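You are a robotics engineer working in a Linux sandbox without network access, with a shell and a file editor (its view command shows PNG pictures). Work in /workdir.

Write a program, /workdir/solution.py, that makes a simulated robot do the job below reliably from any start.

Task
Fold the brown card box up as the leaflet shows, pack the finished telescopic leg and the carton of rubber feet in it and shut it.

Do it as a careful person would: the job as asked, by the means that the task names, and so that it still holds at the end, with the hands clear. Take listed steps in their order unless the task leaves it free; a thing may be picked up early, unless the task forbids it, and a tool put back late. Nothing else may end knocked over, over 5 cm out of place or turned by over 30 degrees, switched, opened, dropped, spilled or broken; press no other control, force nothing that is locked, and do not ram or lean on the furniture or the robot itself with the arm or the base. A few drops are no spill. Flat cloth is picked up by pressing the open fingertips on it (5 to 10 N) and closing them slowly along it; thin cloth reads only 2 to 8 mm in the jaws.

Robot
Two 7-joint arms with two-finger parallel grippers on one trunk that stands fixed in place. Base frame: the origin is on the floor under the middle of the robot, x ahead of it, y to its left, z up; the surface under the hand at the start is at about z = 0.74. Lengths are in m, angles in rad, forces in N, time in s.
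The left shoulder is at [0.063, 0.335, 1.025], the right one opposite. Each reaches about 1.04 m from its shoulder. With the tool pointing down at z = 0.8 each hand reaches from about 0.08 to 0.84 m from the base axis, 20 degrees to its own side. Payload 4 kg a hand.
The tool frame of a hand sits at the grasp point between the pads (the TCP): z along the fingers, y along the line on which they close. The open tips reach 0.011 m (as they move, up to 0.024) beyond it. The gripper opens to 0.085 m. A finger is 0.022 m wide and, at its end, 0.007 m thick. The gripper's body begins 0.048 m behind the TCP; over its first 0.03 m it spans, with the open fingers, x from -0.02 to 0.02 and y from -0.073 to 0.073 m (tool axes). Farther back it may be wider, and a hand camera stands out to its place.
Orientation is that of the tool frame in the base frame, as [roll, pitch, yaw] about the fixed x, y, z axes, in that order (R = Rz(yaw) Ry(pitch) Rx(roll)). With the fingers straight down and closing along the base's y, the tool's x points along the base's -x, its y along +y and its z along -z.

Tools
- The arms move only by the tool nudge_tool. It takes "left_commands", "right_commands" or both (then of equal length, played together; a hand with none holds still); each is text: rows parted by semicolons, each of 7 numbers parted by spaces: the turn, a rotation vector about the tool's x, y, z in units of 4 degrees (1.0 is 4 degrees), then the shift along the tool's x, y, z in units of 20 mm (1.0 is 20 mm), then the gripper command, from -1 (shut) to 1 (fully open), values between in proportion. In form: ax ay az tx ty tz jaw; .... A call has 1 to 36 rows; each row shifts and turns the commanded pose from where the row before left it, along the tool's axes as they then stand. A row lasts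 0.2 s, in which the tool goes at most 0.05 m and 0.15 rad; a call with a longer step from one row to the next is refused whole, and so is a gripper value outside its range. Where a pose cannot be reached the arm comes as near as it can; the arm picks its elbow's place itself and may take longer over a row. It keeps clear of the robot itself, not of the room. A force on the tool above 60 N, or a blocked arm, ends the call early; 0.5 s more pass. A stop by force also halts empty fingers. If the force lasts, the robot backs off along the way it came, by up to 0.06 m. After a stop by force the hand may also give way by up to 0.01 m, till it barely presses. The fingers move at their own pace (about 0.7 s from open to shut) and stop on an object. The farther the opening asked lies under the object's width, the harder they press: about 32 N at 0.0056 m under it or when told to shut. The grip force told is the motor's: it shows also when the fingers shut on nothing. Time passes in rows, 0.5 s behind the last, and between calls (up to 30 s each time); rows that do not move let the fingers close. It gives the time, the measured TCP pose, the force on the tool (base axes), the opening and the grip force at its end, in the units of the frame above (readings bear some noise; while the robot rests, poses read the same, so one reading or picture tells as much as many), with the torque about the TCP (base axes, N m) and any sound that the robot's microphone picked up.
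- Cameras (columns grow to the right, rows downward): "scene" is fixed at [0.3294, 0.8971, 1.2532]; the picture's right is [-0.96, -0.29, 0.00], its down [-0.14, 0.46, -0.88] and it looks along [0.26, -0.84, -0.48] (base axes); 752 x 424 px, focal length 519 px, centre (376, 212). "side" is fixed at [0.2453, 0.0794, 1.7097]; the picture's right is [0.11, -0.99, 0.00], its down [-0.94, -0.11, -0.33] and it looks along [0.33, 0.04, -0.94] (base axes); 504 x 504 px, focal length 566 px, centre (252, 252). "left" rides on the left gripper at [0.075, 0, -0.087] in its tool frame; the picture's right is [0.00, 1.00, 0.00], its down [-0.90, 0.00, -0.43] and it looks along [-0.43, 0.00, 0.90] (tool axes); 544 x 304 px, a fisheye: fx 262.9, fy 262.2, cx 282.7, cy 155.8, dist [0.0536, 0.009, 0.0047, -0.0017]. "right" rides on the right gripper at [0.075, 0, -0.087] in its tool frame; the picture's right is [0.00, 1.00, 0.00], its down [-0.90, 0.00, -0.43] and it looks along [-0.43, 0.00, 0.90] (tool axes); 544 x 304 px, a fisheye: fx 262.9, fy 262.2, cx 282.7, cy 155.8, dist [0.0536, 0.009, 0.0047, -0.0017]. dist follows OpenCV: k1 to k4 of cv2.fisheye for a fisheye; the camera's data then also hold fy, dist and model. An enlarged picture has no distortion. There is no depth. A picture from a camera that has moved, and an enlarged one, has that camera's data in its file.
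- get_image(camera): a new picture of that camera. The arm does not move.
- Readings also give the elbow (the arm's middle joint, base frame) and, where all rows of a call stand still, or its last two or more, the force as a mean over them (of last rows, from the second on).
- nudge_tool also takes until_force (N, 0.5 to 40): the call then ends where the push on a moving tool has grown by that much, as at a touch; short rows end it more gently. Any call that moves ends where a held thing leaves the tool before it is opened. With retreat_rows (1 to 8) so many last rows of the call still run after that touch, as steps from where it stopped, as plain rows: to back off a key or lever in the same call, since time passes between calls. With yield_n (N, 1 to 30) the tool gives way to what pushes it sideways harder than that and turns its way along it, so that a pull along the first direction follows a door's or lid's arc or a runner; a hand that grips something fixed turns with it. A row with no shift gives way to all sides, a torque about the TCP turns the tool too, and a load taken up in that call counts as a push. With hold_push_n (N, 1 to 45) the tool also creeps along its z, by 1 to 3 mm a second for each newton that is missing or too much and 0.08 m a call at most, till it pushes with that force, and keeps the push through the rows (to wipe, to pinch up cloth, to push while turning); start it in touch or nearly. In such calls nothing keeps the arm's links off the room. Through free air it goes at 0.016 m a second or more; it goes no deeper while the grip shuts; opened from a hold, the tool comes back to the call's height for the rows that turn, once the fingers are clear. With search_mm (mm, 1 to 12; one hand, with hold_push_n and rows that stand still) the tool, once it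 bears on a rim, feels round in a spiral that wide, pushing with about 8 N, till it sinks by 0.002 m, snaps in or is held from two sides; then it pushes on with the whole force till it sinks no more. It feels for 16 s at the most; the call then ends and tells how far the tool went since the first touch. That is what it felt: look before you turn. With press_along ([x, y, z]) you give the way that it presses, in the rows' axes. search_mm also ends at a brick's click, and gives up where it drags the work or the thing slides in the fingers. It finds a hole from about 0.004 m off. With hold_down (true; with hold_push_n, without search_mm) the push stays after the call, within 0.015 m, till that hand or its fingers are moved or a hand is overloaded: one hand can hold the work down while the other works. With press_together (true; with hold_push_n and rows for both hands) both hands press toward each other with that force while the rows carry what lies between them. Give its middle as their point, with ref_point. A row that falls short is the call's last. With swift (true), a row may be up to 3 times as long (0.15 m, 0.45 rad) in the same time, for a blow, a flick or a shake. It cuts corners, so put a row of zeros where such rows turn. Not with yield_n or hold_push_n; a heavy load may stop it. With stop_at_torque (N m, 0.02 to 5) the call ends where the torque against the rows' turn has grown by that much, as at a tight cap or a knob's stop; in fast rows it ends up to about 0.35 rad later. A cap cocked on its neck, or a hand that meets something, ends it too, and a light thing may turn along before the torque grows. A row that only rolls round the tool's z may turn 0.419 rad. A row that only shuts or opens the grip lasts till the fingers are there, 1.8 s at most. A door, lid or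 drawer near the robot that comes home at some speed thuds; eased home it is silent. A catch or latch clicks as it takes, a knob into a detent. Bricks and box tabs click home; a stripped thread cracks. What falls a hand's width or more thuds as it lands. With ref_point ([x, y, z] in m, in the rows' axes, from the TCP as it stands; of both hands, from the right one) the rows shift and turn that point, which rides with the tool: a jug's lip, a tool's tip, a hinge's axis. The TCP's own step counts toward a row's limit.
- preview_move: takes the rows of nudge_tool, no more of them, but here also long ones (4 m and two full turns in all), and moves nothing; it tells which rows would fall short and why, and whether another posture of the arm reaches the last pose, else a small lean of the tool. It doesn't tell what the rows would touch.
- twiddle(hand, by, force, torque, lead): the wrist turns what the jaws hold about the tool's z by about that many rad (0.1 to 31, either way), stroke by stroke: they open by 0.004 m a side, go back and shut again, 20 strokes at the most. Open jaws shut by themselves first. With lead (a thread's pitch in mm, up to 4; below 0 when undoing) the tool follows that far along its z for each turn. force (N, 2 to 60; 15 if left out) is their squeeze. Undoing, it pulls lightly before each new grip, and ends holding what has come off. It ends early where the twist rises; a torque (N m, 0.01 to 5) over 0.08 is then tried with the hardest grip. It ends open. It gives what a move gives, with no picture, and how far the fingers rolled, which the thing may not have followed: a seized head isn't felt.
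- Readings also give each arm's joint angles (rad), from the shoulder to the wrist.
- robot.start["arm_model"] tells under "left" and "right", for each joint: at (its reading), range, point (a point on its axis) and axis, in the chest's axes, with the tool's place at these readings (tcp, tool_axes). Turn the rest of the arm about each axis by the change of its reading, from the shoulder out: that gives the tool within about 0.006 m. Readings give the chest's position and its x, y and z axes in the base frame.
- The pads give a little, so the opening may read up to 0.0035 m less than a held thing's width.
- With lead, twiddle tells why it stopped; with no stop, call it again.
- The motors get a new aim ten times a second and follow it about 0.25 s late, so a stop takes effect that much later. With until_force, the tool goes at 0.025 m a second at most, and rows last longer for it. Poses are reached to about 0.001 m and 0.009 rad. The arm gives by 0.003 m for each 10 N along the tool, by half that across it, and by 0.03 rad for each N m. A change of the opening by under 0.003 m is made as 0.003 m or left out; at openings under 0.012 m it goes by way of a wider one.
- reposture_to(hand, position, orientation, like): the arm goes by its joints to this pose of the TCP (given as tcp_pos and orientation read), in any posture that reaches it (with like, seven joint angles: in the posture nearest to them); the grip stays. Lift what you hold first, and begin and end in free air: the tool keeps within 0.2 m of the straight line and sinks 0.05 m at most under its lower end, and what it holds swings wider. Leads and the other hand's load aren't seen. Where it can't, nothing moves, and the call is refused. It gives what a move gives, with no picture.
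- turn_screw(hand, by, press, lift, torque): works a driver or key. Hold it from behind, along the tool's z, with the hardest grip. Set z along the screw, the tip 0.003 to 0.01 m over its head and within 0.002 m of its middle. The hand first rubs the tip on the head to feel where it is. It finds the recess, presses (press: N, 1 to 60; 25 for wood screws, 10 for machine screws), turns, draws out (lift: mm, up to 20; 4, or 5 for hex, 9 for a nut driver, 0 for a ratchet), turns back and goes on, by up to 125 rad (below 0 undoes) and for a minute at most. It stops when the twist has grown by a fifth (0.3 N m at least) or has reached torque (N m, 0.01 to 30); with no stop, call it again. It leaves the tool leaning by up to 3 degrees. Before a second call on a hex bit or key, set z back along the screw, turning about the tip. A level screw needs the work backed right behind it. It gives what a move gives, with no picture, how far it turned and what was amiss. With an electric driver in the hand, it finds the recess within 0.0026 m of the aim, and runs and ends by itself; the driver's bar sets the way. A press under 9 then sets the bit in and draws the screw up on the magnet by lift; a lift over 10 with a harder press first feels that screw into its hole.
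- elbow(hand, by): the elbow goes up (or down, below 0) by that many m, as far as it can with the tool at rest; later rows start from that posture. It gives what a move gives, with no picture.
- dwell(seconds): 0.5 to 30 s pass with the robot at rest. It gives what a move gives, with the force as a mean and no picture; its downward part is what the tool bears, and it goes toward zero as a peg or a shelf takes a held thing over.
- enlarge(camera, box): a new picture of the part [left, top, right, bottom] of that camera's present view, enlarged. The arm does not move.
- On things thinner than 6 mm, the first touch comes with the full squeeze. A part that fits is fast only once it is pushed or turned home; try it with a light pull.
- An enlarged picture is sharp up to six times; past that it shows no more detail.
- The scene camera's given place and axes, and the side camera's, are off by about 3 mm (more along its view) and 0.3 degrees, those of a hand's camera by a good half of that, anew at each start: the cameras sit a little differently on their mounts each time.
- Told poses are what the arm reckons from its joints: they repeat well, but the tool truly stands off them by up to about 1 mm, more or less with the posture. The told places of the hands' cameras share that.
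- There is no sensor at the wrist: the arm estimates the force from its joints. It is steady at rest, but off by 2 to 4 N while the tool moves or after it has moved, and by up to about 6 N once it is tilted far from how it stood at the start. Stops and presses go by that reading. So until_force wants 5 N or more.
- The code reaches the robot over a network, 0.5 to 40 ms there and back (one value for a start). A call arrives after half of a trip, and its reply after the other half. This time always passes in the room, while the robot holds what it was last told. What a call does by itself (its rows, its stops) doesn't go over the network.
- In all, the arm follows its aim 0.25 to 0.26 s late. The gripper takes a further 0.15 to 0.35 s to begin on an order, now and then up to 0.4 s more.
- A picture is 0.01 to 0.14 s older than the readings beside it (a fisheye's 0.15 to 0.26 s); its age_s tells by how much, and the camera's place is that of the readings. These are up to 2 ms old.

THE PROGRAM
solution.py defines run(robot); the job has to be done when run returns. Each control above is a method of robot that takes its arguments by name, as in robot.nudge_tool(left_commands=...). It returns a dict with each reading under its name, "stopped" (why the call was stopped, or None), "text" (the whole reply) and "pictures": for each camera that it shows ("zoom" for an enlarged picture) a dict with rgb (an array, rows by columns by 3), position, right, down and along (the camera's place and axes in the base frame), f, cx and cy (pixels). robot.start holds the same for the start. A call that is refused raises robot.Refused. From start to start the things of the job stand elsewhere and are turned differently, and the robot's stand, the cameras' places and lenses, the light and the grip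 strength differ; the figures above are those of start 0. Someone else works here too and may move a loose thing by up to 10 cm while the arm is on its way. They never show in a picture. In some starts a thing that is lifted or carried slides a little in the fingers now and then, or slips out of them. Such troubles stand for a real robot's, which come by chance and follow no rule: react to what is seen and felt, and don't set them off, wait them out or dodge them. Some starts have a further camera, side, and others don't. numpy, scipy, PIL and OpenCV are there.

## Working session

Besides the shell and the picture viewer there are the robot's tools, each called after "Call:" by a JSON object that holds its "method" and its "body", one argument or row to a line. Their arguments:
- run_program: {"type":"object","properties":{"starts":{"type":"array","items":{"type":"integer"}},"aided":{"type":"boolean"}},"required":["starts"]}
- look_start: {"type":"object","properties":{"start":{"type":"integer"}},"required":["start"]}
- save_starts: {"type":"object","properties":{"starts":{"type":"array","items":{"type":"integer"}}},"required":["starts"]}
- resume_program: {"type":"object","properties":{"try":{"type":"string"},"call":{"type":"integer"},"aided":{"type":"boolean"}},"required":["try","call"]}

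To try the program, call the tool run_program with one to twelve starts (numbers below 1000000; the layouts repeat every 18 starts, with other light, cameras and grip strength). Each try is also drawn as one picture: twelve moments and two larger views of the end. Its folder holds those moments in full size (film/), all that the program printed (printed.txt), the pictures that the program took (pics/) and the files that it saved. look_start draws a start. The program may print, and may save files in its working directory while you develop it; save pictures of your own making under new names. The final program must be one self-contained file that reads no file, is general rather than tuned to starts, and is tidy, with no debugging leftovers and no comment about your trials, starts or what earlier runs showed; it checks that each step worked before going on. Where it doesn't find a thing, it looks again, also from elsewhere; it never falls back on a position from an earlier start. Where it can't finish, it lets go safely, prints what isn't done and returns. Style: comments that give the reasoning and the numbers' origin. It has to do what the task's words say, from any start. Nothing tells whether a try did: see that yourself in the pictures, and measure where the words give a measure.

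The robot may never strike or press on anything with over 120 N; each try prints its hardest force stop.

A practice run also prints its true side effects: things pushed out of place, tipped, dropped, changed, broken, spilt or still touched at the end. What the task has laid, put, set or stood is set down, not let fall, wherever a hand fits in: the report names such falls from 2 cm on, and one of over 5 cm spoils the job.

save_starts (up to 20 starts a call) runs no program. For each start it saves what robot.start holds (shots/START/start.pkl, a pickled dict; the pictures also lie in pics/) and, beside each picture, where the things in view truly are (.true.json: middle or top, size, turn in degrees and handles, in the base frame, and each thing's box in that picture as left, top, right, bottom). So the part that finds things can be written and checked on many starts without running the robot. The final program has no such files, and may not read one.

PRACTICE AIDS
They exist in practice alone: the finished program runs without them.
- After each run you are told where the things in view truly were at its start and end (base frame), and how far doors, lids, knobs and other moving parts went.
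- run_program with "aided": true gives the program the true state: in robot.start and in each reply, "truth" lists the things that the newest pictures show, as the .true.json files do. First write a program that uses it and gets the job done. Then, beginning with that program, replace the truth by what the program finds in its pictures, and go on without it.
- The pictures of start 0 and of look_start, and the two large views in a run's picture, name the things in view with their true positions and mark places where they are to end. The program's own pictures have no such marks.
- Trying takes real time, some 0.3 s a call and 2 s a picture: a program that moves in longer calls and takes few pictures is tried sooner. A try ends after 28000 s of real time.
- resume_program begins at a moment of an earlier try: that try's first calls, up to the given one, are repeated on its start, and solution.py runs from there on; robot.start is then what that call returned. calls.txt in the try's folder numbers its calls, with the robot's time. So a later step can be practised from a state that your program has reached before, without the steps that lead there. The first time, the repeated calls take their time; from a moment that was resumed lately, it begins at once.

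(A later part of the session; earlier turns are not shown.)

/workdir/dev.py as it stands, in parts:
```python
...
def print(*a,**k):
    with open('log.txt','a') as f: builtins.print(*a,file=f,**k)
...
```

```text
truly, at the start (base frame, m): brown card box middle [0.535, 0.185, 0.741], turned -35.0 degrees; finished telescopic leg middle [0.457, -0.14, 0.76], turned -66.0 degrees; brown card box inside top [0.536, 0.186, 0.743], turned -35.0 degrees; carton of rubber feet middle [0.399, -0.162, 0.76], turned -66.0 degrees; brown card box left side middle [0.433, 0.255, 0.741], turned to -0.0 degrees (shut 90.0, open 0.0); order board middle [0.431, -0.159, 0.752], turned -156.0 degrees; brown card box back wall middle [0.588, 0.262, 0.741], turned to -0.0 degrees (shut 90.0, open 0.0); brown card box front wall middle [0.482, 0.108, 0.741], turned to -0.0 degrees (shut 90.0, open 0.0); brown card box left back ear middle [0.486, 0.331, 0.741], turned to 0.0 degrees (shut 90.0, open 0.0); brown card box left front ear middle [0.381, 0.179, 0.741], turned to -0.0 degrees (shut 90.0, open 0.0); brown card box wall top middle [0.465, 0.083, 0.741], turned to -0.0 degrees (shut 90.0, open 0.0); brown card box inner wall middle [0.448, 0.059, 0.741], turned to 0.0 degrees (shut 90.0, open 0.0); brown card box right side middle [0.636, 0.115, 0.741], turned to -0.0 degrees (shut 90.0, open 0.0); brown card box lid middle [0.638, 0.334, 0.741], turned to -0.0 degrees (shut 90.0, open 0.0); brown card box left lid wing middle [0.547, 0.4, 0.741], turned to 0.0 degrees (shut 90.0, open 0.0); brown card box right back ear middle [0.688, 0.191, 0.741], turned to 0.0 degrees (shut 90.0, open 0.0)
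truly, at the end (base frame, m): brown card box middle [0.429, 0.188, 0.741], turned -51.0 degrees; finished telescopic leg middle [0.458, 0.214, 0.754], turned -50.0 degrees; brown card box inside top [0.431, 0.189, 0.743], turned -51.0 degrees; carton of rubber feet middle [0.423, 0.182, 0.754], turned -50.0 degrees; brown card box left back ear middle [0.435, 0.28, 0.768], turned to 89.5 degrees (shut 90.0, open 0.0); brown card box left lid wing middle [0.373, 0.262, 0.777], turned to 88.1 degrees (shut 90.0, open 0.0); brown card box wall top middle [0.38, 0.147, 0.795], turned to 89.8 degrees (shut 90.0, open 0.0); brown card box left side middle [0.368, 0.262, 0.768], turned to 90.0 degrees (shut 90.0, open 0.0); brown card box right lid wing middle [0.491, 0.119, 0.777], turned to 88.0 degrees (shut 90.0, open 0.0); brown card box lid flap middle [0.387, 0.153, 0.776], turned to 88.7 degrees (shut 90.0, open 0.0); brown card box front wall middle [0.378, 0.145, 0.768], turned to 89.5 degrees (shut 90.0, open 0.0); brown card box right side middle [0.491, 0.113, 0.768], turned to 89.8 degrees (shut 90.0, open 0.0); brown card box inner wall middle [0.383, 0.15, 0.768], turned to 89.5 degrees (shut 90.0, open 0.0); brown card box lid middle [0.435, 0.193, 0.796], turned to 90.8 degrees (shut 90.0, open 0.0); brown card box back wall middle [0.482, 0.231, 0.768], turned to 87.5 degrees (shut 90.0, open 0.0); order board middle [0.431, -0.159, 0.752], turned -156.0 degrees
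truly, parts that move: brown card box left side turns from 90 (shut) to 0 (open) degrees: -0 at the start, -0 to 149.4 on the way, 90 at the end; brown card box back wall turns from 90 (shut) to 0 (open) degrees: -0 at the start, -0.9 to 90.6 on the way, 87.5 at the end; brown card box front wall turns from 90 (shut) to 0 (open) degrees: -0 at the start, -0 to 90.6 on the way, 89.5 at the end; brown card box left back ear turns from 90 (shut) to 0 (open) degrees: 0 at the start, -38.4 to 149.6 on the way, 89.5 at the end; brown card box left front ear turns from 90 (shut) to 0 (open) degrees: -0 at the start, -38.4 to 150.2 on the way, 89.6 at the end; brown card box wall top turns from 90 (shut) to 0 (open) degrees: -0 at the start, -6.6 to 98.4 on the way, 89.8 at the end; brown card box inner wall turns from 90 (shut) to 0 (open) degrees: 0 at the start, -9.4 to 109 on the way, 89.5 at the end; brown card box right side turns from 90 (shut) to 0 (open) degrees: -0 at the start, -0 to 146.9 on the way, 89.8 at the end
The box is folded, packed and shut.

start 121: the program ran to its end; ended at 845 s after 507 calls; force stops 0; side effects: none; picture: runs/074_start121/film.png
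truly, at the start (base frame, m): brown card box middle [0.378, 0.11, 0.741], turned -76.0 degrees; finished telescopic leg middle [0.379, -0.23, 0.76], turned -156.0 degrees; brown card box inside top [0.379, 0.111, 0.743], turned -76.0 degrees; carton of rubber feet middle [0.358, -0.172, 0.76], turned -156.0 degrees; brown card box lid middle [0.553, 0.155, 0.741], turned to -0.0 degrees (shut 90.0, open 0.0); brown card box back wall middle [0.468, 0.133, 0.741], turned to -0.0 degrees (shut 90.0, open 0.0); brown card box left lid wing middle [0.528, 0.264, 0.741], turned to 0.0 degrees (shut 90.0, open 0.0); brown card box left back ear middle [0.437, 0.252, 0.741], turned to 0.0 degrees (shut 90.0, open 0.0); brown card box lid flap middle [0.634, 0.176, 0.741], turned to 0.0 degrees (shut 90.0, open 0.0); order board middle [0.36, -0.204, 0.752], turned 114.0 degrees; brown card box right lid wing middle [0.584, 0.048, 0.741], turned to 0.0 degrees (shut 90.0, open 0.0); brown card box left side middle [0.347, 0.229, 0.741], turned to 0.0 degrees (shut 90.0, open 0.0); brown card box right back ear middle [0.498, 0.014, 0.741], turned to 0.0 degrees (shut 90.0, open 0.0); brown card box right side middle [0.408, -0.009, 0.741], turned to 0.0 degrees (shut 90.0, open 0.0); box leaflet middle [0.803, 0.069, 0.873], turned -92.0 degrees; brown card box front wall middle [0.287, 0.087, 0.741], turned to -0.0 degrees (shut 90.0, open 0.0)
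truly, at the end (base frame, m): brown card box middle [0.404, 0.19, 0.741], turned -50.0 degrees; finished telescopic leg middle [0.432, 0.214, 0.754], turned 130.0 degrees; brown card box inside top [0.405, 0.191, 0.743], turned -50.0 degrees; carton of rubber feet middle [0.396, 0.184, 0.754], turned 130.0 degrees; brown card box left back ear middle [0.41, 0.282, 0.768], turned to 89.5 degrees (shut 90.0, open 0.0); brown card box left lid wing middle [0.348, 0.263, 0.776], turned to 88.0 degrees (shut 90.0, open 0.0); brown card box wall top middle [0.355, 0.149, 0.795], turned to 86.3 degrees (shut 90.0, open 0.0); brown card box left side middle [0.342, 0.264, 0.768], turned to 89.5 degrees (shut 90.0, open 0.0); brown card box right lid wing middle [0.467, 0.121, 0.776], turned to 87.9 degrees (shut 90.0, open 0.0); brown card box lid flap middle [0.362, 0.154, 0.775], turned to 88.2 degrees (shut 90.0, open 0.0); brown card box front wall middle [0.353, 0.147, 0.768], turned to 89.5 degrees (shut 90.0, open 0.0); brown card box right side middle [0.466, 0.115, 0.768], turned to 89.3 degrees (shut 90.0, open 0.0); brown card box inner wall middle [0.358, 0.151, 0.769], turned to 92.9 degrees (shut 90.0, open 0.0); brown card box lid middle [0.41, 0.194, 0.796], turned to 91.4 degrees (shut 90.0, open 0.0); brown card box back wall middle [0.456, 0.233, 0.768], turned to 87.5 degrees (shut 90.0, open 0.0); brown card box right back ear middle [0.496, 0.179, 0.768], turned to 89.4 degrees (shut 90.0, open 0.0)
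truly, parts that move: brown card box lid turns from 90 (shut) to 0 (open) degrees: -0 at the start, -0.6 to 91.4 on the way, 91.4 at the end; brown card box back wall turns from 90 (shut) to 0 (open) degrees: -0 at the start, -0.9 to 91.1 on the way, 87.5 at the end; brown card box left lid wing turns from 90 (shut) to 0 (open) degrees: 0 at the start, -0.1 to 150.1 on the way, 88 at the end; brown card box left back ear turns from 90 (shut) to 0 (open) degrees: 0 at the start, -32.8 to 150.4 on the way, 89.5 at the end; brown card box lid flap turns from 90 (shut) to 0 (open) degrees: 0 at the start, 0 to 112.3 on the way, 88.2 at the end; brown card box right lid wing turns from 90 (shut) to 0 (open) degrees: 0 at the start, 0 to 148.8 on the way, 87.9 at the end; brown card box left side turns from 90 (shut) to 0 (open) degrees: 0 at the start, 0 to 148.1 on the way, 89.5 at the end; brown card box right back ear turns from 90 (shut) to 0 (open) degrees: 0 at the start, -27.9 to 149.7 on the way, 89.4 at the end
The box is folded, packed and shut.

start 122: the program ran to its end; ended at 893 s after 546 calls; force stops 0; side effects: none; picture: runs/074_start122/film.png
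truly, at the start (base frame, m): brown card box middle [0.479, 0.122, 0.741], turned -19.0 degrees; finished telescopic leg middle [0.405, -0.173, 0.76], turned 84.0 degrees; brown card box inside top [0.48, 0.123, 0.743], turned -19.0 degrees; carton of rubber feet middle [0.467, -0.184, 0.76], turned 84.0 degrees; brown card box left side middle [0.363, 0.162, 0.741], turned to -0.0 degrees (shut 90.0, open 0.0); order board middle [0.438, -0.171, 0.752], turned -6.0 degrees; brown card box back wall middle [0.51, 0.21, 0.741], turned to -0.0 degrees (shut 90.0, open 0.0); brown card box left back ear middle [0.393, 0.249, 0.741], turned to 0.0 degrees (shut 90.0, open 0.0); brown card box front wall middle [0.449, 0.033, 0.741], turned to -0.0 degrees (shut 90.0, open 0.0); brown card box left front ear middle [0.333, 0.074, 0.741], turned to -0.0 degrees (shut 90.0, open 0.0); brown card box wall top middle [0.439, 0.005, 0.741], turned to -0.0 degrees (shut 90.0, open 0.0); brown card box lid middle [0.538, 0.293, 0.741], turned to -0.0 degrees (shut 90.0, open 0.0); brown card box left lid wing middle [0.434, 0.332, 0.741], turned to 0.0 degrees (shut 90.0, open 0.0); brown card box right side middle [0.596, 0.081, 0.741], turned to -0.0 degrees (shut 90.0, open 0.0); brown card box inner wall middle [0.43, -0.023, 0.741], turned to 0.0 degrees (shut 90.0, open 0.0); brown card box right back ear middle [0.626, 0.169, 0.741], turned to 0.0 degrees (shut 90.0, open 0.0)
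truly, at the end (base frame, m): brown card box middle [0.428, 0.192, 0.741], turned -50.0 degrees; finished telescopic leg middle [0.455, 0.216, 0.754], turned 130.0 degrees; brown card box inside top [0.429, 0.193, 0.743], turned -50.0 degrees; carton of rubber feet middle [0.422, 0.187, 0.754], turned 130.0 degrees; brown card box left back ear middle [0.433, 0.284, 0.768], turned to 89.5 degrees (shut 90.0, open 0.0); brown card box left lid wing middle [0.371, 0.265, 0.776], turned to 88.1 degrees (shut 90.0, open 0.0); brown card box wall top middle [0.379, 0.151, 0.795], turned to 85.8 degrees (shut 90.0, open 0.0); brown card box left side middle [0.366, 0.266, 0.768], turned to 90.1 degrees (shut 90.0, open 0.0); brown card box right lid wing middle [0.491, 0.124, 0.776], turned to 88.0 degrees (shut 90.0, open 0.0); brown card box lid flap middle [0.386, 0.156, 0.774], turned to 88.0 degrees (shut 90.0, open 0.0); brown card box front wall middle [0.377, 0.149, 0.768], turned to 89.5 degrees (shut 90.0, open 0.0); brown card box right side middle [0.49, 0.118, 0.768], turned to 89.8 degrees (shut 90.0, open 0.0); brown card box inner wall middle [0.382, 0.153, 0.769], turned to 93.4 degrees (shut 90.0, open 0.0); brown card box lid middle [0.434, 0.197, 0.795], turned to 91.7 degrees (shut 90.0, open 0.0); brown card box back wall middle [0.48, 0.236, 0.768], turned to 87.5 degrees (shut 90.0, open 0.0); order board middle [0.438, -0.171, 0.752], turned -6.0 degrees
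truly, parts that move: brown card box left side turns from 90 (shut) to 0 (open) degrees: -0 at the start, -0 to 149.9 on the way, 90.1 at the end; brown card box back wall turns from 90 (shut) to 0 (open) degrees: -0 at the start, -1.4 to 90.5 on the way, 87.5 at the end; brown card box left back ear turns from 90 (shut) to 0 (open) degrees: 0 at the start, -40.5 to 149.8 on the way, 89.5 at the end; brown card box front wall turns from 90 (shut) to 0 (open) degrees: -0 at the start, -0 to 90.6 on the way, 89.5 at the end; brown card box left front ear turns from 90 (shut) to 0 (open) degrees: -0 at the start, -40.6 to 148.7 on the way, 89.6 at the end; brown card box wall top turns from 90 (shut) to 0 (open) degrees: -0 at the start, -6.7 to 98.4 on the way, 85.8 at the end; brown card box lid turns from 90 (shut) to 0 (open) degrees: -0 at the start, -0.4 to 91.7 on the way, 91.7 at the end; brown card box left lid wing turns from 90 (shut) to 0 (open) degrees: 0 at the start, -0.1 to 149.5 on the way, 88.1 at the end
The box is folded, packed and shut.

start 123: the program ran to its end; ended at 892 s after 542 calls; force stops 0; side effects: none; picture: runs/074_start123/film.png
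truly, at the start (base frame, m): brown card box middle [0.409, 0.184, 0.741], turned -3.0 degrees; finished telescopic leg middle [0.492, -0.14, 0.76], turned -87.0 degrees; brown card box inside top [0.41, 0.185, 0.743], turned -3.0 degrees; carton of rubber feet middle [0.43, -0.139, 0.76], turned -87.0 degrees; order board middle [0.461, -0.148, 0.752], turned -177.0 degrees; brown card box right side middle [0.532, 0.176, 0.741], turned to -0.0 degrees (shut 90.0, open 0.0); brown card box right back ear middle [0.538, 0.269, 0.741], turned to 0.0 degrees (shut 90.0, open 0.0); brown card box right front ear middle [0.527, 0.084, 0.741], turned to -0.0 degrees (shut 90.0, open 0.0); brown card box back wall middle [0.415, 0.277, 0.741], turned to -0.0 degrees (shut 90.0, open 0.0); brown card box front wall middle [0.404, 0.091, 0.741], turned to -0.0 degrees (shut 90.0, open 0.0); brown card box right lid wing middle [0.532, 0.361, 0.741], turned to 0.0 degrees (shut 90.0, open 0.0); brown card box wall top middle [0.402, 0.061, 0.741], turned to -0.0 degrees (shut 90.0, open 0.0); brown card box lid middle [0.42, 0.365, 0.741], turned to -0.0 degrees (shut 90.0, open 0.0); brown card box inner wall middle [0.4, 0.031, 0.741], turned to 0.0 degrees (shut 90.0, open 0.0); brown card box left side middle [0.287, 0.191, 0.741], turned to -0.0 degrees (shut 90.0, open 0.0); brown card box left back ear middle [0.292, 0.284, 0.741], turned to 0.0 degrees (shut 90.0, open 0.0)
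truly, at the end (base frame, m): brown card box middle [0.429, 0.189, 0.741], turned -50.0 degrees; finished telescopic leg middle [0.456, 0.213, 0.754], turned -51.0 degrees; brown card box inside top [0.43, 0.19, 0.743], turned -50.0 degrees; carton of rubber feet middle [0.42, 0.183, 0.754], turned -51.0 degrees; brown card box left back ear middle [0.435, 0.281, 0.768], turned to 89.5 degrees (shut 90.0, open 0.0); brown card box left lid wing middle [0.373, 0.263, 0.776], turned to 88.1 degrees (shut 90.0, open 0.0); brown card box wall top middle [0.38, 0.148, 0.795], turned to 85.5 degrees (shut 90.0, open 0.0); brown card box left side middle [0.367, 0.263, 0.768], turned to 90.0 degrees (shut 90.0, open 0.0); brown card box right lid wing middle [0.491, 0.12, 0.776], turned to 88.0 degrees (shut 90.0, open 0.0); brown card box lid flap middle [0.386, 0.154, 0.774], turned to 88.1 degrees (shut 90.0, open 0.0); brown card box front wall middle [0.377, 0.146, 0.768], turned to 89.5 degrees (shut 90.0, open 0.0); brown card box right side middle [0.491, 0.115, 0.768], turned to 89.8 degrees (shut 90.0, open 0.0); brown card box inner wall middle [0.383, 0.151, 0.769], turned to 93.7 degrees (shut 90.0, open 0.0); brown card box lid middle [0.434, 0.194, 0.795], turned to 91.5 degrees (shut 90.0, open 0.0); brown card box back wall middle [0.481, 0.232, 0.768], turned to 87.5 degrees (shut 90.0, open 0.0); order board middle [0.461, -0.148, 0.752], turned -177.0 degrees
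truly, parts that move: brown card box right side turns from 90 (shut) to 0 (open) degrees: -0 at the start, -0 to 147 on the way, 89.8 at the end; brown card box right back ear turns from 90 (shut) to 0 (open) degrees: 0 at the start, -28.1 to 150 on the way, 89.5 at the end; brown card box right front ear turns from 90 (shut) to 0 (open) degrees: -0 at the start, -28.1 to 151.2 on the way, 89.6 at the end; brown card box back wall turns from 90 (shut) to 0 (open) degrees: -0 at the start, -1.3 to 90.7 on the way, 87.5 at the end; brown card box front wall turns from 90 (shut) to 0 (open) degrees: -0 at the start, -0 to 90.7 on the way, 89.5 at the end; brown card box right lid wing turns from 90 (shut) to 0 (open) degrees: 0 at the start, 0 to 148.5 on the way, 88 at the end; brown card box wall top turns from 90 (shut) to 0 (open) degrees: -0 at the start, -6.6 to 98.3 on the way, 85.5 at the end; brown card box lid turns from 90 (shut) to 0 (open) degrees: -0 at the start, -0.6 to 91.5 on the way, 91.5 at the end
The box is folded, packed and shut.
```

```bash
cd /workdir; cat > seq.py <<'E'
import sys,os
for r in sys.argv[1:]:
    L=[l.split() for l in open(f'runs/{r}/calls.txt') if l[0].isdigit()]
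    n=len(L); out=[]
    for a,b in zip(L,L[1:]):
        if n-135<int(b[0])<n-34:
            k=b[3]; out.append('i' if k=='get_image' else 'd' if k=='dwell' else ' %s:%.1f '%(b[0],float(b[1])-float(a[1])))
    print(r,''.join(out)); print(*[f[:-4] for f in sorted(os.listdir(f'runs/{r}/pics')) if f.endswith('png') and int(f[:3])>n-95 and 'right' in f])
E
python seq.py 074_start113 074_start117 074_start116
```

```text
074_start113  376:3.2  377:2.7 d 379:1.5  380:1.7 diii 385:1.1  386:1.5  387:3.4 dii 391:4.2  392:0.8  393:3.5  394:1.9  395:2.4  396:2.9  397:2.2  398:1.6  399:2.2  400:0.7  401:4.8  402:3.1 diiii 408:3.3  409:3.2 diii 414:2.8 di 417:1.4 di 420:2.6  421:1.3 di 424:1.6  425:1.9  426:2.4  427:1.1  428:2.2  429:1.1  430:2.9 diii 435:1.8  436:4.1  437:2.2  438:1.7 dii 442:0.8  443:3.3 diii 448:3.6 di 451:1.4 di 454:1.5  455:1.3 di 458:1.5  459:2.0  460:2.8  461:1.2  462:2.1  463:1.2  464:2.7 diii 469:0.8  470:3.7  471:2.3  472:1.8 dii
423_right 430_right 446_right 452_right 457_right 460_right 464_right 473_right 481_right 486_right 491_right 494_right 498_right 507_right 515_right 523_right 533_right 551_right
074_start117 dii 403:0.8  404:4.5  405:0.8  406:2.5 diii 411:5.0 di 414:1.3 di 417:2.5  418:1.3 di 421:1.5  422:1.9  423:2.4  424:1.1  425:2.2  426:1.1  427:2.8 diii 432:1.8  433:3.9  434:2.1  435:1.7 dii 439:0.8  440:4.4 diii 445:2.6 di 448:1.3 di 451:1.4  452:1.5 di 455:1.6  456:1.9  457:2.3  458:2.1  459:1.7  460:1.5  461:3.9 diiii 467:3.3  468:3.2 diii 473:2.6 di 476:1.3 di 479:1.4  480:1.4 di 483:1.5  484:1.9  485:2.3  486:1.1  487:2.0  488:1.1  489:2.9 diii 494:0.8  495:3.4  496:2.1  497:1.7 di
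441_right 448_right 453_right 456_right 460_right 469_right 477_right 482_right 487_right 490_right 494_right 504_right 510_right 515_right 518_right 522_right 531_right 539_right 547_right 556_right 573_right
074_start116  401:1.5 dii 405:0.9  406:4.5  407:0.8  408:2.1 diii 413:2.6 di 416:1.4 di 419:2.5  420:1.3 di 423:1.6  424:1.9  425:2.3  426:1.1  427:2.3  428:1.1  429:2.9 diii 434:1.6  435:3.7  436:2.2  437:1.7 dii 441:0.8  442:3.2 diii 447:3.5 di 450:1.4 di 453:1.4  454:1.4 di 457:1.7  458:1.5  459:1.9  460:6.2 diiii 466:4.1  467:3.2 diii 472:3.5 di 475:1.4 di 478:1.4  479:1.4 di 482:1.6  483:2.2  484:0.7  485:3.1  486:1.1  487:2.1  488:1.1  489:2.8 diii 494:0.8  495:3.5  496:2.4  497:1.7 dii
444_right 451_right 456_right 459_right 463_right 472_right 480_right 485_right 490_right 493_right 497_right 504_right 510_right 515_right 518_right 522_right 532_right 540_right 548_right 557_right 575_right
```

```bash
cd /workdir && ls && cmp solution.py core.py && cmp solution.py core_074.py && wc -l solution.py src/*.py && ls runs/074_start113 && cat runs/074_start113/printed.txt | head -60
```

```text
__pycache__
build.sh
core.py
core_053.py
core_072.py
core_074.py
dbg.py
dev.py
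gauge.pkl
it.py
last.sh
logs.sh
m_scene0.png
m_scene1.png
m_side0.png
m_side1.png
mos.py
pics
rect.py
runs
seq.py
shots
solution.py
src
start0
steps.py
steps_039.py
t_board.py
t_dims.py
t_gauge.py
t_hand.py
t_items.py
t_loc.py
top.py
v1.png
v2.png
vt.py
  1678 solution.py
   190 src/p1_model.py
   322 src/p2_vision.py
   109 src/p2b_items.py
   215 src/p3_motion.py
   627 src/p4_job.py
   215 src/p5_pack.py
  3356 total
calls.txt
film
film.png
pics
printed.txt
solution.py
leg and carton packed: stopped in row 5 (right hand): the force on the tool passed its limit at 60 N (the readings are from after the stop); the commanded pose is now the measured one
The box is folded, packed and shut.
```

```bash
cd /workdir && cat src/p5_pack.py
```

```text
class Job(Folder):
    """Packing, and the order of it all."""

    def __init__(self, robot):
        super().__init__(robot)
        self.leg = Item('leg', LEG, 14.5, [shift * X for shift in (0, -16, 18, 38)])
        self.carton = Item('carton', CARTON, 64, [shift * Y for shift in (0, -12, 12)])
        self.items, self.packed = [self.leg, self.carton], []
        self.taken_at = None    # the pose in which the right hand took what it holds

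    def grasp(self, item, gap, hold=(0, 0, 0)):
        """The fingers beside the thing's middle or another hold, 3 mm above what it lies on.

        The leg is taken across its tube. The carton is taken by its ends, because in the box
        there is room for the fingers only there. The camera stays away from the shoulder.
        """
        heading = item.yaw + (0 if item is self.leg else 90)
        heading = self.box.yaw + wrap(2 * (heading - self.box.yaw)) / 2
        tip = item.middle + item.axes @ hold - (item.height / 2 - 3) * Z
        return Pose(tip, hand_axes(turn(Z, heading) @ X), item.grip).opened(gap)

    def find(self, item):
        """Looks from one place after another, and closely from two sides where it seems to be."""
        x, y = self.box.origin[:2]
        lookouts = ((520, -150), (x + 60, y - 130), (400, -200), (620, -200), (x + 30, y))
        # Poor light blunts the edges, so a little less is asked from each further place.
        for lookout, least in zip(lookouts, np.linspace(CRISP, BLUNT, len(lookouts))):
            self.hover('right', Pose((*lookout, TABLE + 260), hand_axes(X), OPEN))
            far = self.eyes.look('right', *self.eyes.fixed)
            if item.search(far) < FAINT:
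                continue
            above, close = self.grasp(item, OPEN).at_height(140), []
            for side in (-50, 50):
                self.hover('right', above.shifted(side * above.axes[:, 1]))
                close += self.eyes.look('right')
            # Seen from right above, the carton's top may be all glare; the far views help there.
            for views in (far + close, close):
                if item.search(views) > FAINT:
                    across = self.grasp(item, OPEN).axes[:, 1]
                    if item.fit(close, (X, Y, Z), (Z, across), (4, 1)) > least:
                        return
        raise Disturbed(f'the {item.name} is not seen')

    def take(self, item):
        """Looks once more from right above the thing, comes down round it and grips."""
        gap = min(item.grip + 22, OPEN)
        self.hover('right', self.grasp(item, gap))
        self.arms.move('right', self.grasp(item, gap).shifted(60 * Z))
        if item.fit(self.eyes.look('right'), (X, Y)) < BLUNT:
            raise Disturbed(f'the {item.name} has moved')
        # If a finger lands on a neighbour, a narrower opening or another hold may get past it.
        for low in (self.grasp(item, gap),
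                    *(self.grasp(item, item.grip + 9, hold) for hold in item.holds)):
            self.arms.move('right', low.shifted(35 * Z), speed=80, still=3)
            if not self.arms.move('right', low, until_force=6, speed=25):
                break
            if self.arms.measured('right').tcp[2] < low.tcp[2] + 6:     # only the board itself
                self.arms.shift('right', 2 * Z)
                break
            self.arms.shift('right', 15 * Z)
        else:
            self.items.reverse()        # taking the other thing first may make room
            raise Disturbed(f'something lies beside the {item.name}')
        self.arms.set_gap('right', item.grip - 7)       # 5.6 mm under the width is the full grip
        if not -5 < self.arms.width('right') - item.grip < 2:       # the pads give up to 3.5 mm
            raise Disturbed(f'the {item.name} is not between the fingers')
        self.taken_at, self.arms.holding = self.arms.aim['right'], True
        if item is self.carton:     # too narrow for its tilt to be seen; it settles when set down
            item.axes = turn(Z, item.yaw)
        along = self.taken_at.axes[:, 1]        # the jaws have drawn the thing to their middle
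        item.middle = item.middle + along * (along @ (self.taken_at.tip - item.middle))

    def bring(self, item, place, height, yaw, speed):
        """Moves the held thing until it is level, with its underside at this height."""
        middle, axes = vec(*place[:2], TABLE + height + item.height / 2), turn(Z, yaw)
        hand, turned = self.arms.aim['right'], axes @ item.axes.T
        goal = Pose(middle + turned @ (hand.tip - item.middle), turned @ hand.axes, hand.gap)
        item.middle, item.axes = middle, axes
        self.arms.move('right', goal, speed=speed)

    def set_down(self, pose):
        """Lowers the held thing until it rests, and tells how far above the pose the hand is then.

        The force reading is off by up to 4 N in motion, so an early touch is tried twice more.
        """
        for _ in range(3):
            self.arms.move('right', pose.shifted(-10 * Z), until_force=6, speed=25)
            early = self.arms.measured('right').tcp[2] - pose.tcp[2]
            if early < 6:
                break
            self.arms.shift('right', 3 * Z)
        return early

    def regard_leg(self, view):
        """Corrects for a leg that has slid in the fingers; the box is only 17 mm longer.

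        Only the half on the camera's side is used, for the gripper hides most of the other.
        """
        hand, seen = self.arms.aim['right'], copy.copy(self.leg)
        across, along, down = hand.axes.T
        view.clear[:] = True
        view.clear[int(view.project(hand.tip + 14 * across - 10 * down)[1]):] = False
        seen.fit([view], (across, down), (along / 2,), (2, 12))
        if seen.fit([view], (across, along, down), (along / 2,), (1, 1)) > CRISP:
            self.leg.middle = self.leg.middle + across * (across @ (seen.middle - self.leg.middle))

    def stow(self, item):
        """Carries the thing low, lifts it over the wall and sets it down along the box."""
        # The board's rail and the other thing are 32 mm high. Within 210 mm of the box's middle
        # the leg could touch a corner. The walls are under 60 mm, and the leg may sag by 15.
        away = item.middle - self.box.origin
        near = self.box.origin + unit(away) * min(210, np.linalg.norm(away))
        over = 76 if item is self.leg else 68
        self.bring(item, item.middle, max(42, item.middle[2] - TABLE), item.yaw, speed=60)
        self.bring(item, near, max(42, item.middle[2] - TABLE - 11), self.lay(item)[1], speed=100)
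        self.bring(item, near, over, item.yaw, speed=60)
        self.bring(item, self.box.origin, over, item.yaw, speed=100)
        views = self.locate(self.springy(), cameras=('right', 'left', 'scene'))
        if item is self.leg:
            self.regard_leg(views[0])
        spot, yaw = self.lay(item)
        self.bring(item, spot, over, yaw, speed=60)
        if self.set_down(self.arms.aim['right'].shifted((CARD - over) * Z)) > 18:
            raise Disturbed(f'the {item.name} has met something above the floor')
        self.arms.holding = False
        self.arms.set_gap('right', min(item.grip + 12, OPEN))
        self.rise('right')

    def lay(self, item):
        """The thing's place and yaw in the box: across it, the leg behind and the carton before.

        That leaves a finger's room behind the leg, and room for the flap before the carton.
        """
        spot = vec(37 if item is self.leg else -9, 0, CARD + item.height / 2)
        return (self.box.origin + self.box.axes @ spot,
                item.yaw + wrap(2 * (self.box.yaw + 90 - item.yaw)) / 2)

    def lies_well(self, item, view):
        """Whether the thing lies on the floor, clear of where the flap and the wings come down."""
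        item.middle, yaw = self.lay(item)
        item.axes = turn(Z, yaw)
        sharp = item.fit([view], (X, Y), first=(3, 5))
        u, v, _ = ((item.points() - self.box.origin) @ self.box.axes).T
        return sharp > CRISP and -46 < u.min() and u.max() < 62 and abs(v).max() < 89

    def pack(self):
        """Each thing is checked in its place, and once more after the other has gone in."""
        for item in self.items:
            if item not in self.packed:
                x, y = self.box.origin[:2]
                self.hover('left', Pose((x - 10, y + 250, TABLE + 200), hand_axes(Y)))
                self.find(item)
                self.take(item)
                self.stow(item)
                view = self.locate(self.springy(), cameras=('right', 'left'))[0]
                self.packed = [each for each in (*self.packed, item) if self.lies_well(each, view)]
        return len(self.packed) == 2

    def back_off(self):
        """A thing that is still in the fingers is first set down where it was taken."""
        if self.arms.holding and self.arms.width('right') > self.taken_at.gap + 2:
            self.arms.rise('right', 80)
            self.arms.travel('right', self.taken_at.at_height(80))
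            self.set_down(self.taken_at)
        self.arms.holding = False
        super().back_off()

    def steps(self):
        """The steps in the leaflet's order, as the arguments of `do`.

        A station is given as the room needed ahead of the box's middle, the greatest x that
        suits the arms, and the yaw.
        """
        def bent(crease, most=90):
            return [{crease: angle} for angle in range(0, most + 1, 10)]

        flat = (305, 470, 0)        # the flap's edge is 289 mm ahead
        lid = (365, 400, 0)         # the left hand and its camera need room behind the flap
        upright = (305, 430, 40)    # turned, so that each hand has its own side of the lid
        return [
            ('right side up', lambda: self.side('right'), flat, bent('right side')),
            ('left side up', lambda: self.side('left'), flat, bent('left side')),
            ('left front ear in', lambda: self.ear('left', 'front'), flat, []),
            ('left back ear in', lambda: self.ear('left', 'back'), flat, []),
            ('right back ear in', lambda: self.ear('right', 'back'), flat, []),
            ('right front ear in', lambda: self.ear('right', 'front'), flat, []),
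            ('front wall up and locked', self.lock_front, flat, [*UNLOCKED, LOCKED]),
            ('back wall up', self.back_wall, lid, bent('floor', 50)),
            ('right wing in', lambda: self.wing('right'), lid, bent('right wing')),
            ('left wing in', lambda: self.wing('left'), lid, bent('left wing')),
            ('flap in', self.flap, lid, bent('flap', 60)),
            ('leg and carton packed', self.pack, upright, []),
            ('lid shut', self.shut, upright, [*AJAR, SHUT]),
        ]


def run(robot):
    job = Job(robot)
    steps = job.steps()
    try:
        job.survey()
        while steps:
            job.do(*steps[0])
            steps.pop(0)
        print('The box is folded, packed and shut.')
    except Exception as trouble:    # whatever the cause, the hands have to let go safely
        print(f'Giving up: {trouble}. Not done: {", ".join(name for name, *_ in steps)}.')
        for _ in range(3):
            try:
                job.back_off()
                return
            except (Disturbed, robot.Refused) as hindrance:
                print(f'Backing off: {hindrance}')
```

```bash
cd /workdir && sed -n '385,410p' runs/074_start113/calls.txt | cut -c1-260; ls runs/074_start113/pics | tail -60; cat dbg.py
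```

```text
385 670.3 s nudge_tool
386 671.8 s nudge_tool
387 675.2 s nudge_tool
388 676.2 s dwell
389 676.3 s get_image
390 676.3 s get_image
391 680.5 s nudge_tool
392 681.3 s nudge_tool
393 684.8 s nudge_tool
394 686.7 s nudge_tool
395 689.1 s nudge_tool
396 692.0 s nudge_tool
397 694.2 s nudge_tool
398 695.8 s nudge_tool
399 698.0 s nudge_tool
400 698.7 s nudge_tool
401 703.5 s nudge_tool
402 706.6 s nudge_tool
403 707.6 s dwell
404 707.7 s get_image
405 707.7 s get_image
406 707.8 s get_image
407 707.9 s get_image
408 711.2 s nudge_tool
409 714.4 s nudge_tool
410 715.4 s dwell
452_right.json
452_right.png
453_scene.json
453_scene.png
454_side.json
454_side.png
457_right.json
457_right.png
460_right.json
460_right.png
464_right.json
464_right.png
473_right.json
473_right.png
474_left.json
474_left.png
475_scene.json
475_scene.png
481_right.json
481_right.png
482_left.json
482_left.png
486_right.json
486_right.png
487_scene.json
487_scene.png
488_side.json
488_side.png
491_right.json
491_right.png
494_right.json
494_right.png
498_right.json
498_right.png
507_right.json
507_right.png
508_left.json
508_left.png
509_scene.json
509_scene.png
515_right.json
515_right.png
516_left.json
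516_left.png
522_left.json
522_left.png
523_right.json
523_right.png
532_left.json
532_left.png
533_right.json
533_right.png
534_scene.json
534_scene.png
550_left.json
550_left.png
551_right.json
551_right.png
552_scene.json
552_scene.png
"""dev wrapper: logs truth next to estimates, saves state at step boundaries, saves views"""
import sys,pickle,time,traceback,builtins,os,glob
sys.path.insert(0,'/workdir')
import numpy as np, core
from core import *
from vt import true_pose
np.set_printoptions(precision=1,suppress=True,linewidth=250)
def log(*a):
    with open('log.txt','a') as f: builtins.print(*a,file=f)
core.print=lambda *a:log('PRINT',*a)
LENIENT=False
TN={'left wing':'left lid wing','right wing':'right lid wing','flap':'lid flap'}
ab=lambda n:''.join(w[0] for w in n.split())
def fk(m,q):
    ax=np.array(m['axis']); pt=np.array(m['point']); Rs=Rotation.from_rotvec(unit(ax)*(np.array(q)-m['at'])[:,None]).as_matrix(); R=np.eye(3); t=np.zeros(3); P=[]
    for i in range(7): P.append(R@pt[i]+t); t=t+R@(pt[i]-Rs[i]@pt[i]); R=R@Rs[i]
    tcp=R@m['tcp']+t; return np.array([P[1],P[3],P[5],tcp+(P[5]-tcp)*0.35])*1000
def margins(model,r):
    t=np.linspace(0,1,16)[:,None]; L={}; jm=(9,'')
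    for h in HANDS:
        q=np.array(r[h+'_joint angles']); P=fk(model[h],q); L[h]=np.vstack([a+t*(b-a) for a,b in zip(P,P[1:])]); lim=np.array(model[h]['range'])
        d=np.minimum(q-lim[:,0],lim[:,1]-q); jm=min(jm,(d.min(),'%sj%d'%(h[0],d.argmin()+1)))
    return dict(gap=(np.linalg.norm(L['left'][:,None]-L['right'][None],axis=2).min(),''),joint=(jm[0]*57.3,jm[1]),elbowy=(r['right_elbow'][1]*1000,''),j6=(min(abs(r[h+'_joint angles'][5]) for h in HANDS)*57.3,''))
class Proxy:
    inh=np.zeros(3); int=0
    def __init__(s,r,n=0): s.r=r; s.start=r.start; s.Refused=r.Refused; s.n=n; s.T={}; s.cur={}; s.job=None; s.trace=False; s.worst={}; s.note(r.start)
    def note(s,r):
        t=r.get('truth')
        if t:
            t=t.get('things',t) if isinstance(t,dict) else t
            s.cur={k['name'].replace('brown card box ',''):k for k in t}; s.T.update(s.cur)
    def __getattr__(s,k):
        f=getattr(s.r,k)
        def g(**a):
            s.n+=1
            try: r=f(**a)
            except s.r.Refused as e: log('REFUSED',k,e); raise
            s.note(r)
            if k not in ('get_image','enlarge'):
                s.m=margins(s.start['arm_model'],r)
                for key,v in s.m.items(): s.worst[key]=min(s.worst.get(key,(1e9,)),(*v,s.n))
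                ex=[l for l in r['text'].split('\n') if not l.startswith(('clock','left_','right_','chest','stopped','left joints','right joints'))]
                if ex: log('  TEXT',s.n,' | '.join(ex)[:300])
                if r.get('stopped') and 'changed' not in r['stopped']: log('  STOP',s.n,r['stopped'][:150])
                if s.job and s.job.arms.holding and k=='nudge_tool':
                    for nm in INAME.values():
                        t=s.cur.get(nm)
                        if t:
                            R=Rotation.from_euler('xyz',r['right_orientation']).as_matrix(); e=R.T@(np.array(t['centre'])-r['right_tcp_pos'])*1000
                            if np.linalg.norm(e)<45 and (np.linalg.norm(e-getattr(s,'inh',e+9))>2.5 or abs(t['tilt']-getattr(s,'int',0))>2): log('  inhand',s.n,nm[:3],e,'tilt',t['tilt'],'w %.1f'%(1000*r['right_gripper_width'])); s.inh=e; s.int=t['tilt']
                if s.trace and s.job and k=='nudge_tool': s.job.arms.now=r; s.job.show('  .')
            return r
        return g
INAME={'leg':'finished telescopic leg','carton':'carton of rubber feet'}
JOB=[None]
def itrue(it):
    t=JOB[0].robot.T.get(INAME[it.name]); 
    return np.array([*(np.array(t['centre'])*1000),t['yaw']+180,t['tilt']]) if t else np.zeros(5)
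def ierr(it):
    d=ist(it)-itrue(it); d[3]=wrap(d[3]) if it.name=='leg' else wrap(2*d[3])/2; return d
def ist(it): return np.array([*it.middle,it.yaw,np.degrees(np.arccos(min(1,it.axes[2,2])))])
def dumpv(V): return [(v.name,v.camera,v.mount.copy(),np.packbits(v.clear),JOB[0].eyes.tints[v.name]) for v in V]
def wrapitem(name):
    f=getattr(core.Item,name)
    def g(it,views,*a,**k):
        b=(it.middle.copy(),it.axes.copy()); r=f(it,views,*a,**k); n=JOB[0].robot.n
        log('  ',it.name,name,n,(np.array(r)*100).astype(int),'true',itrue(it),'err',ierr(it))
        pickle.dump(dict(views=dumpv(views),before=b,after=(it.middle.copy(),it.axes.copy()),true=itrue(it),name=it.name,a=a,k=k),open('it%03d%s.pkl'%(n,name[0]),'wb')); return r
    setattr(core.Item,name,g)
wrapitem('search'); wrapitem('fit')
class Dbg(core.Job if hasattr(core,'Job') else Folder):
    def show(s,tag):
        p=s.robot; B=s.box.axes; f=lambda v:' '.join('%.0f'%x for x in v)
        b=p.cur.get('brown card box')
        log(tag,p.n,*['%s(%s)F(%s)w%.0fG%.0f'%(h[0].upper(),f(s.tip(h)),f(B.T@s.arms.force(h)),s.arms.width(h),s.arms.now[h+'_grasp_force']) for h in HANDS if h not in getattr(s,'mute',())],
            'g%.0f'%p.m['gap'][0] if p.trace and hasattr(p,'m') else '',
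            *(['box',f(B.T@(np.array(b['centre'])*1000-s.box.origin)),b['tilt']] if b else []),
            ' '.join('%s=%.0f'%(ab(n),t['now']) for n,t in sorted(p.cur.items()) if 'now' in t and abs(t['now'])>1 and not any(m in n for m in getattr(s,'mute',()))))
    def err(s):
        T=s.robot.cur
        try:
            if s.box['floor']>3:
                p=np.array(T['lid']['pivot'][:2])*1000; q=np.array(T['lid flap']['pivot'][:2])*1000; a=np.degrees(np.arctan2(*(q-p)[::-1]))
                tp=np.array([*(p-119.7*np.array([cos(a),sin(a)])),a])
            else: tp=true_pose({k:v for k,v in T.items() if k not in ('lid','lid flap')})
        except KeyError: return '-'
        d=s.box.state[:3]-tp; d[:2]=(s.box.axes.T@[*d[:2],0])[:2]; d[2]=wrap(d[2]); return d
    def locate(s,loose=(),options=(),cameras=HANDS):
        H=[]; f0=core.fit; before=s.box.state.copy(); V=[]
        def f(b,views,*a,**k): r=f0(b,views,*a,**k); H.append(r[1]); V[:]=views; return r
        core.fit=f
        try: s.V=super().locate(loose,options,cameras); return s.V
        finally:
            core.fit=f0; T=s.robot.cur
            names=set(loose)|{n for o in options for n in o}
            log('  loc',s.robot.n,s.box.state[:3],'err',s.err(),'hits %d %.2f'%(len(H[-1]),H[-1].mean()) if H and len(H[-1]) else 'none','x%d'%len(H),
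                *['%s %.0f/%.0f'%(ab(n),s.box[n],T.get(TN.get(n,n),{}).get('now',T.get('brown card box',{}).get('tilt',-1) if n=='floor' else -1)) for n in sorted(names)])
            if getattr(s,'keep',True): pickle.dump(dict(views=[(v.name,v.camera,v.mount.copy(),np.packbits(v.clear),s.eyes.tints[v.name]) for v in V],before=before,after=s.box.state.copy(),T=T,loose=loose,options=options),open('loc%03d.pkl'%s.robot.n,'wb'))
    def true(s,n):
        T=s.robot.cur
        return T.get('brown card box',{}).get('tilt',-1) if n=='floor' else T.get(TN.get(n,n),{}).get('now',-1)
    def check(s,crease,least,panel=None):
        ex=s.box[crease]; r=super().check(crease,least,panel); V=s.V; got=s.box[crease]; t=s.true(crease)
        s.box[crease]=ex; A=np.arange(ex-24,ex+15,3); g=core.gauge(s.box,V,crease,panel or crease,A); s.box[crease]=got
        log('  CHECK',crease,r,'got %.0f true %.0f'%(got,t),'from %.0f:'%A[0],*(100*g).astype(int))
        if LENIENT and not r and t>=least: log('  FALSE ALARM'); s.box[crease]=t; return True
        return r
    def state(s): return dict(n=s.robot.n,job={k:v for k,v in s.__dict__.items() if k not in ('robot','arms','eyes','V')},arms={k:v for k,v in s.arms.__dict__.items() if k!='robot'},eyes={k:v for k,v in s.eyes.__dict__.items() if k not in ('robot','arms')},model=s.robot.start['arm_model'])
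    def restore(s,st):
        if not hasattr(st['job']['leg'],'holds'): st['job']={k:v for k,v in st['job'].items() if k not in ('leg','carton','items','packed')}
        s.__dict__.update(st['job']); s.arms.__dict__.update(st['arms']); s.eyes.__dict__.update(st['eyes']); s.robot.n=st['n']
def go(robot,resume=None,last=99,trace=(),mute=(),hook=None,fine=0):
    if fine:
        mv=core.Arms.move
        def move(self,hand,*way,**o):
            if len(way)<=fine or 'until_force' in o: return mv(self,hand,*way,**o)
            for k in range(0,len(way),fine): mv(self,hand,*way[k:k+fine],**o)
        core.Arms.move=move
    t0=time.time(); p=Proxy(robot); first=0
    if resume:
        st=pickle.load(open('/workdir/runs/%s/state%02d.pkl'%resume[:2],'rb')); first=resume[-1]
        p.start=dict(robot.start,arm_model=st['model'],pictures={k:None for k in st['eyes']['fixed']}); 
        if 'left_tcp_pos' not in p.start: p.start.update({k:v for k,v in st['arms']['now'].items() if k not in p.start})
    j=Dbg(p); p.job=j; JOB[0]=j
    if resume: j.restore(st)
    j.mute=mute
    try:
        if not resume: j.survey(); log('survey',j.box.state[:3],j.err(),j.leaflet,j.board_y)
        if hook: hook(j)
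        for k,step in enumerate(j.steps()):
            if k<first or k>last: continue
            pickle.dump(j.state(),open('state%02d.pkl'%k,'wb')); p.trace=k in trace
            log('== step',k,step[0],'call',p.n,'t=%.0f real=%.0f'%(j.arms.now['clock'],time.time()-t0))
            p.worst={}; j.do(*step); j.show('  done'); log('  worst',*['%s %.0f%s@%d'%(a,*b) for a,b in p.worst.items()])
        pickle.dump(j.state(),open('state%02d.pkl'%(min(last,len(j.steps())-1)+1),'wb')); log('== end call',p.n,'real=%.0f'%(time.time()-t0))
    except Exception: log(traceback.format_exc()[-900:]); j.show('crash')
    return j

def packonly(robot):
    t0=time.time(); p=Proxy(robot); j=Dbg(p); p.job=j; JOB[0]=j; j.keep=False; j.mute=('ear','side','wing','wall','flap','left','lid')
    try:
        j.survey(); log('survey',j.box.state[:3],j.err(),j.leaflet,j.board_y)
        j.place=lambda *a:None
        for step in j.steps()[13:14]:
            log('== step',step[0],'call',p.n,'t=%.0f real=%.0f'%(j.arms.now['clock'],time.time()-t0)); p.worst={}
            j.do(*step); log('  worst',*['%s %.0f%s@%d'%(a,*b) for a,b in p.worst.items()])
    except Exception: log(traceback.format_exc()[-900:]); j.show('crash')
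def once():
    def do(j,name,attempt,station,options): j.set_station(*station); j.place(station[2]!=0) if not j.arms.pressing else 0; log('  RESULT',attempt())
    Dbg.do=do

def startno(): return int(os.getcwd().split('start')[-1].split('_')[0].split('/')[0])
def inject_sprung():
    """first roll-over attempt omits the low squeeze"""
    sq=Dbg.squeeze; n=[0]
    def squeeze(j,hand,*way,**o):
        if len(way)==5 and o.get('still')==2:
            n[0]+=1
            if n[0]<=3: return
        if n[0]==3 and len(way)==1 and n.__len__()<3: n.append(0); return
        return sq(j,hand,*way,**o)
    Dbg.squeeze=squeeze
def inject_drop(plan):
    """plan: list of (item name, index of bring within a stow, mode); each used once, in order"""
    br=Dbg.bring; st=Dbg.stow; k=[0]; plan=list(plan)
    def stow(j,item): k[0]=0; return st(j,item)
    def bring(j,item,place,height,yaw,**o):
        k[0]+=1
        if plan and plan[0][:2]==(item.name,k[0]):
            mode=plan.pop(0)[2]; log('INJECT',item.name,k[0],mode)
            if isinstance(mode,tuple):
                off=j.box.axes@np.array([*mode,0.]); r=br(j,item,place+off,height,yaw,**o); item.middle=item.middle-off; return r
            br(j,item,item.middle+(np.array(place)-item.middle)*mode,height if k[0]>1 else 30,yaw,**o)
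            g=j.arms.aim['right'].gap; j.arms.holding=False; j.arms.set_gap('right',min(85,g+25)); j.arms.shift('right',25*Z); j.arms.set_gap('right',g); j.arms.holding=True
            raise Disturbed('injected slip')
        return br(j,item,place,height,yaw,**o)
    Dbg.bring=bring; Dbg.stow=stow
```

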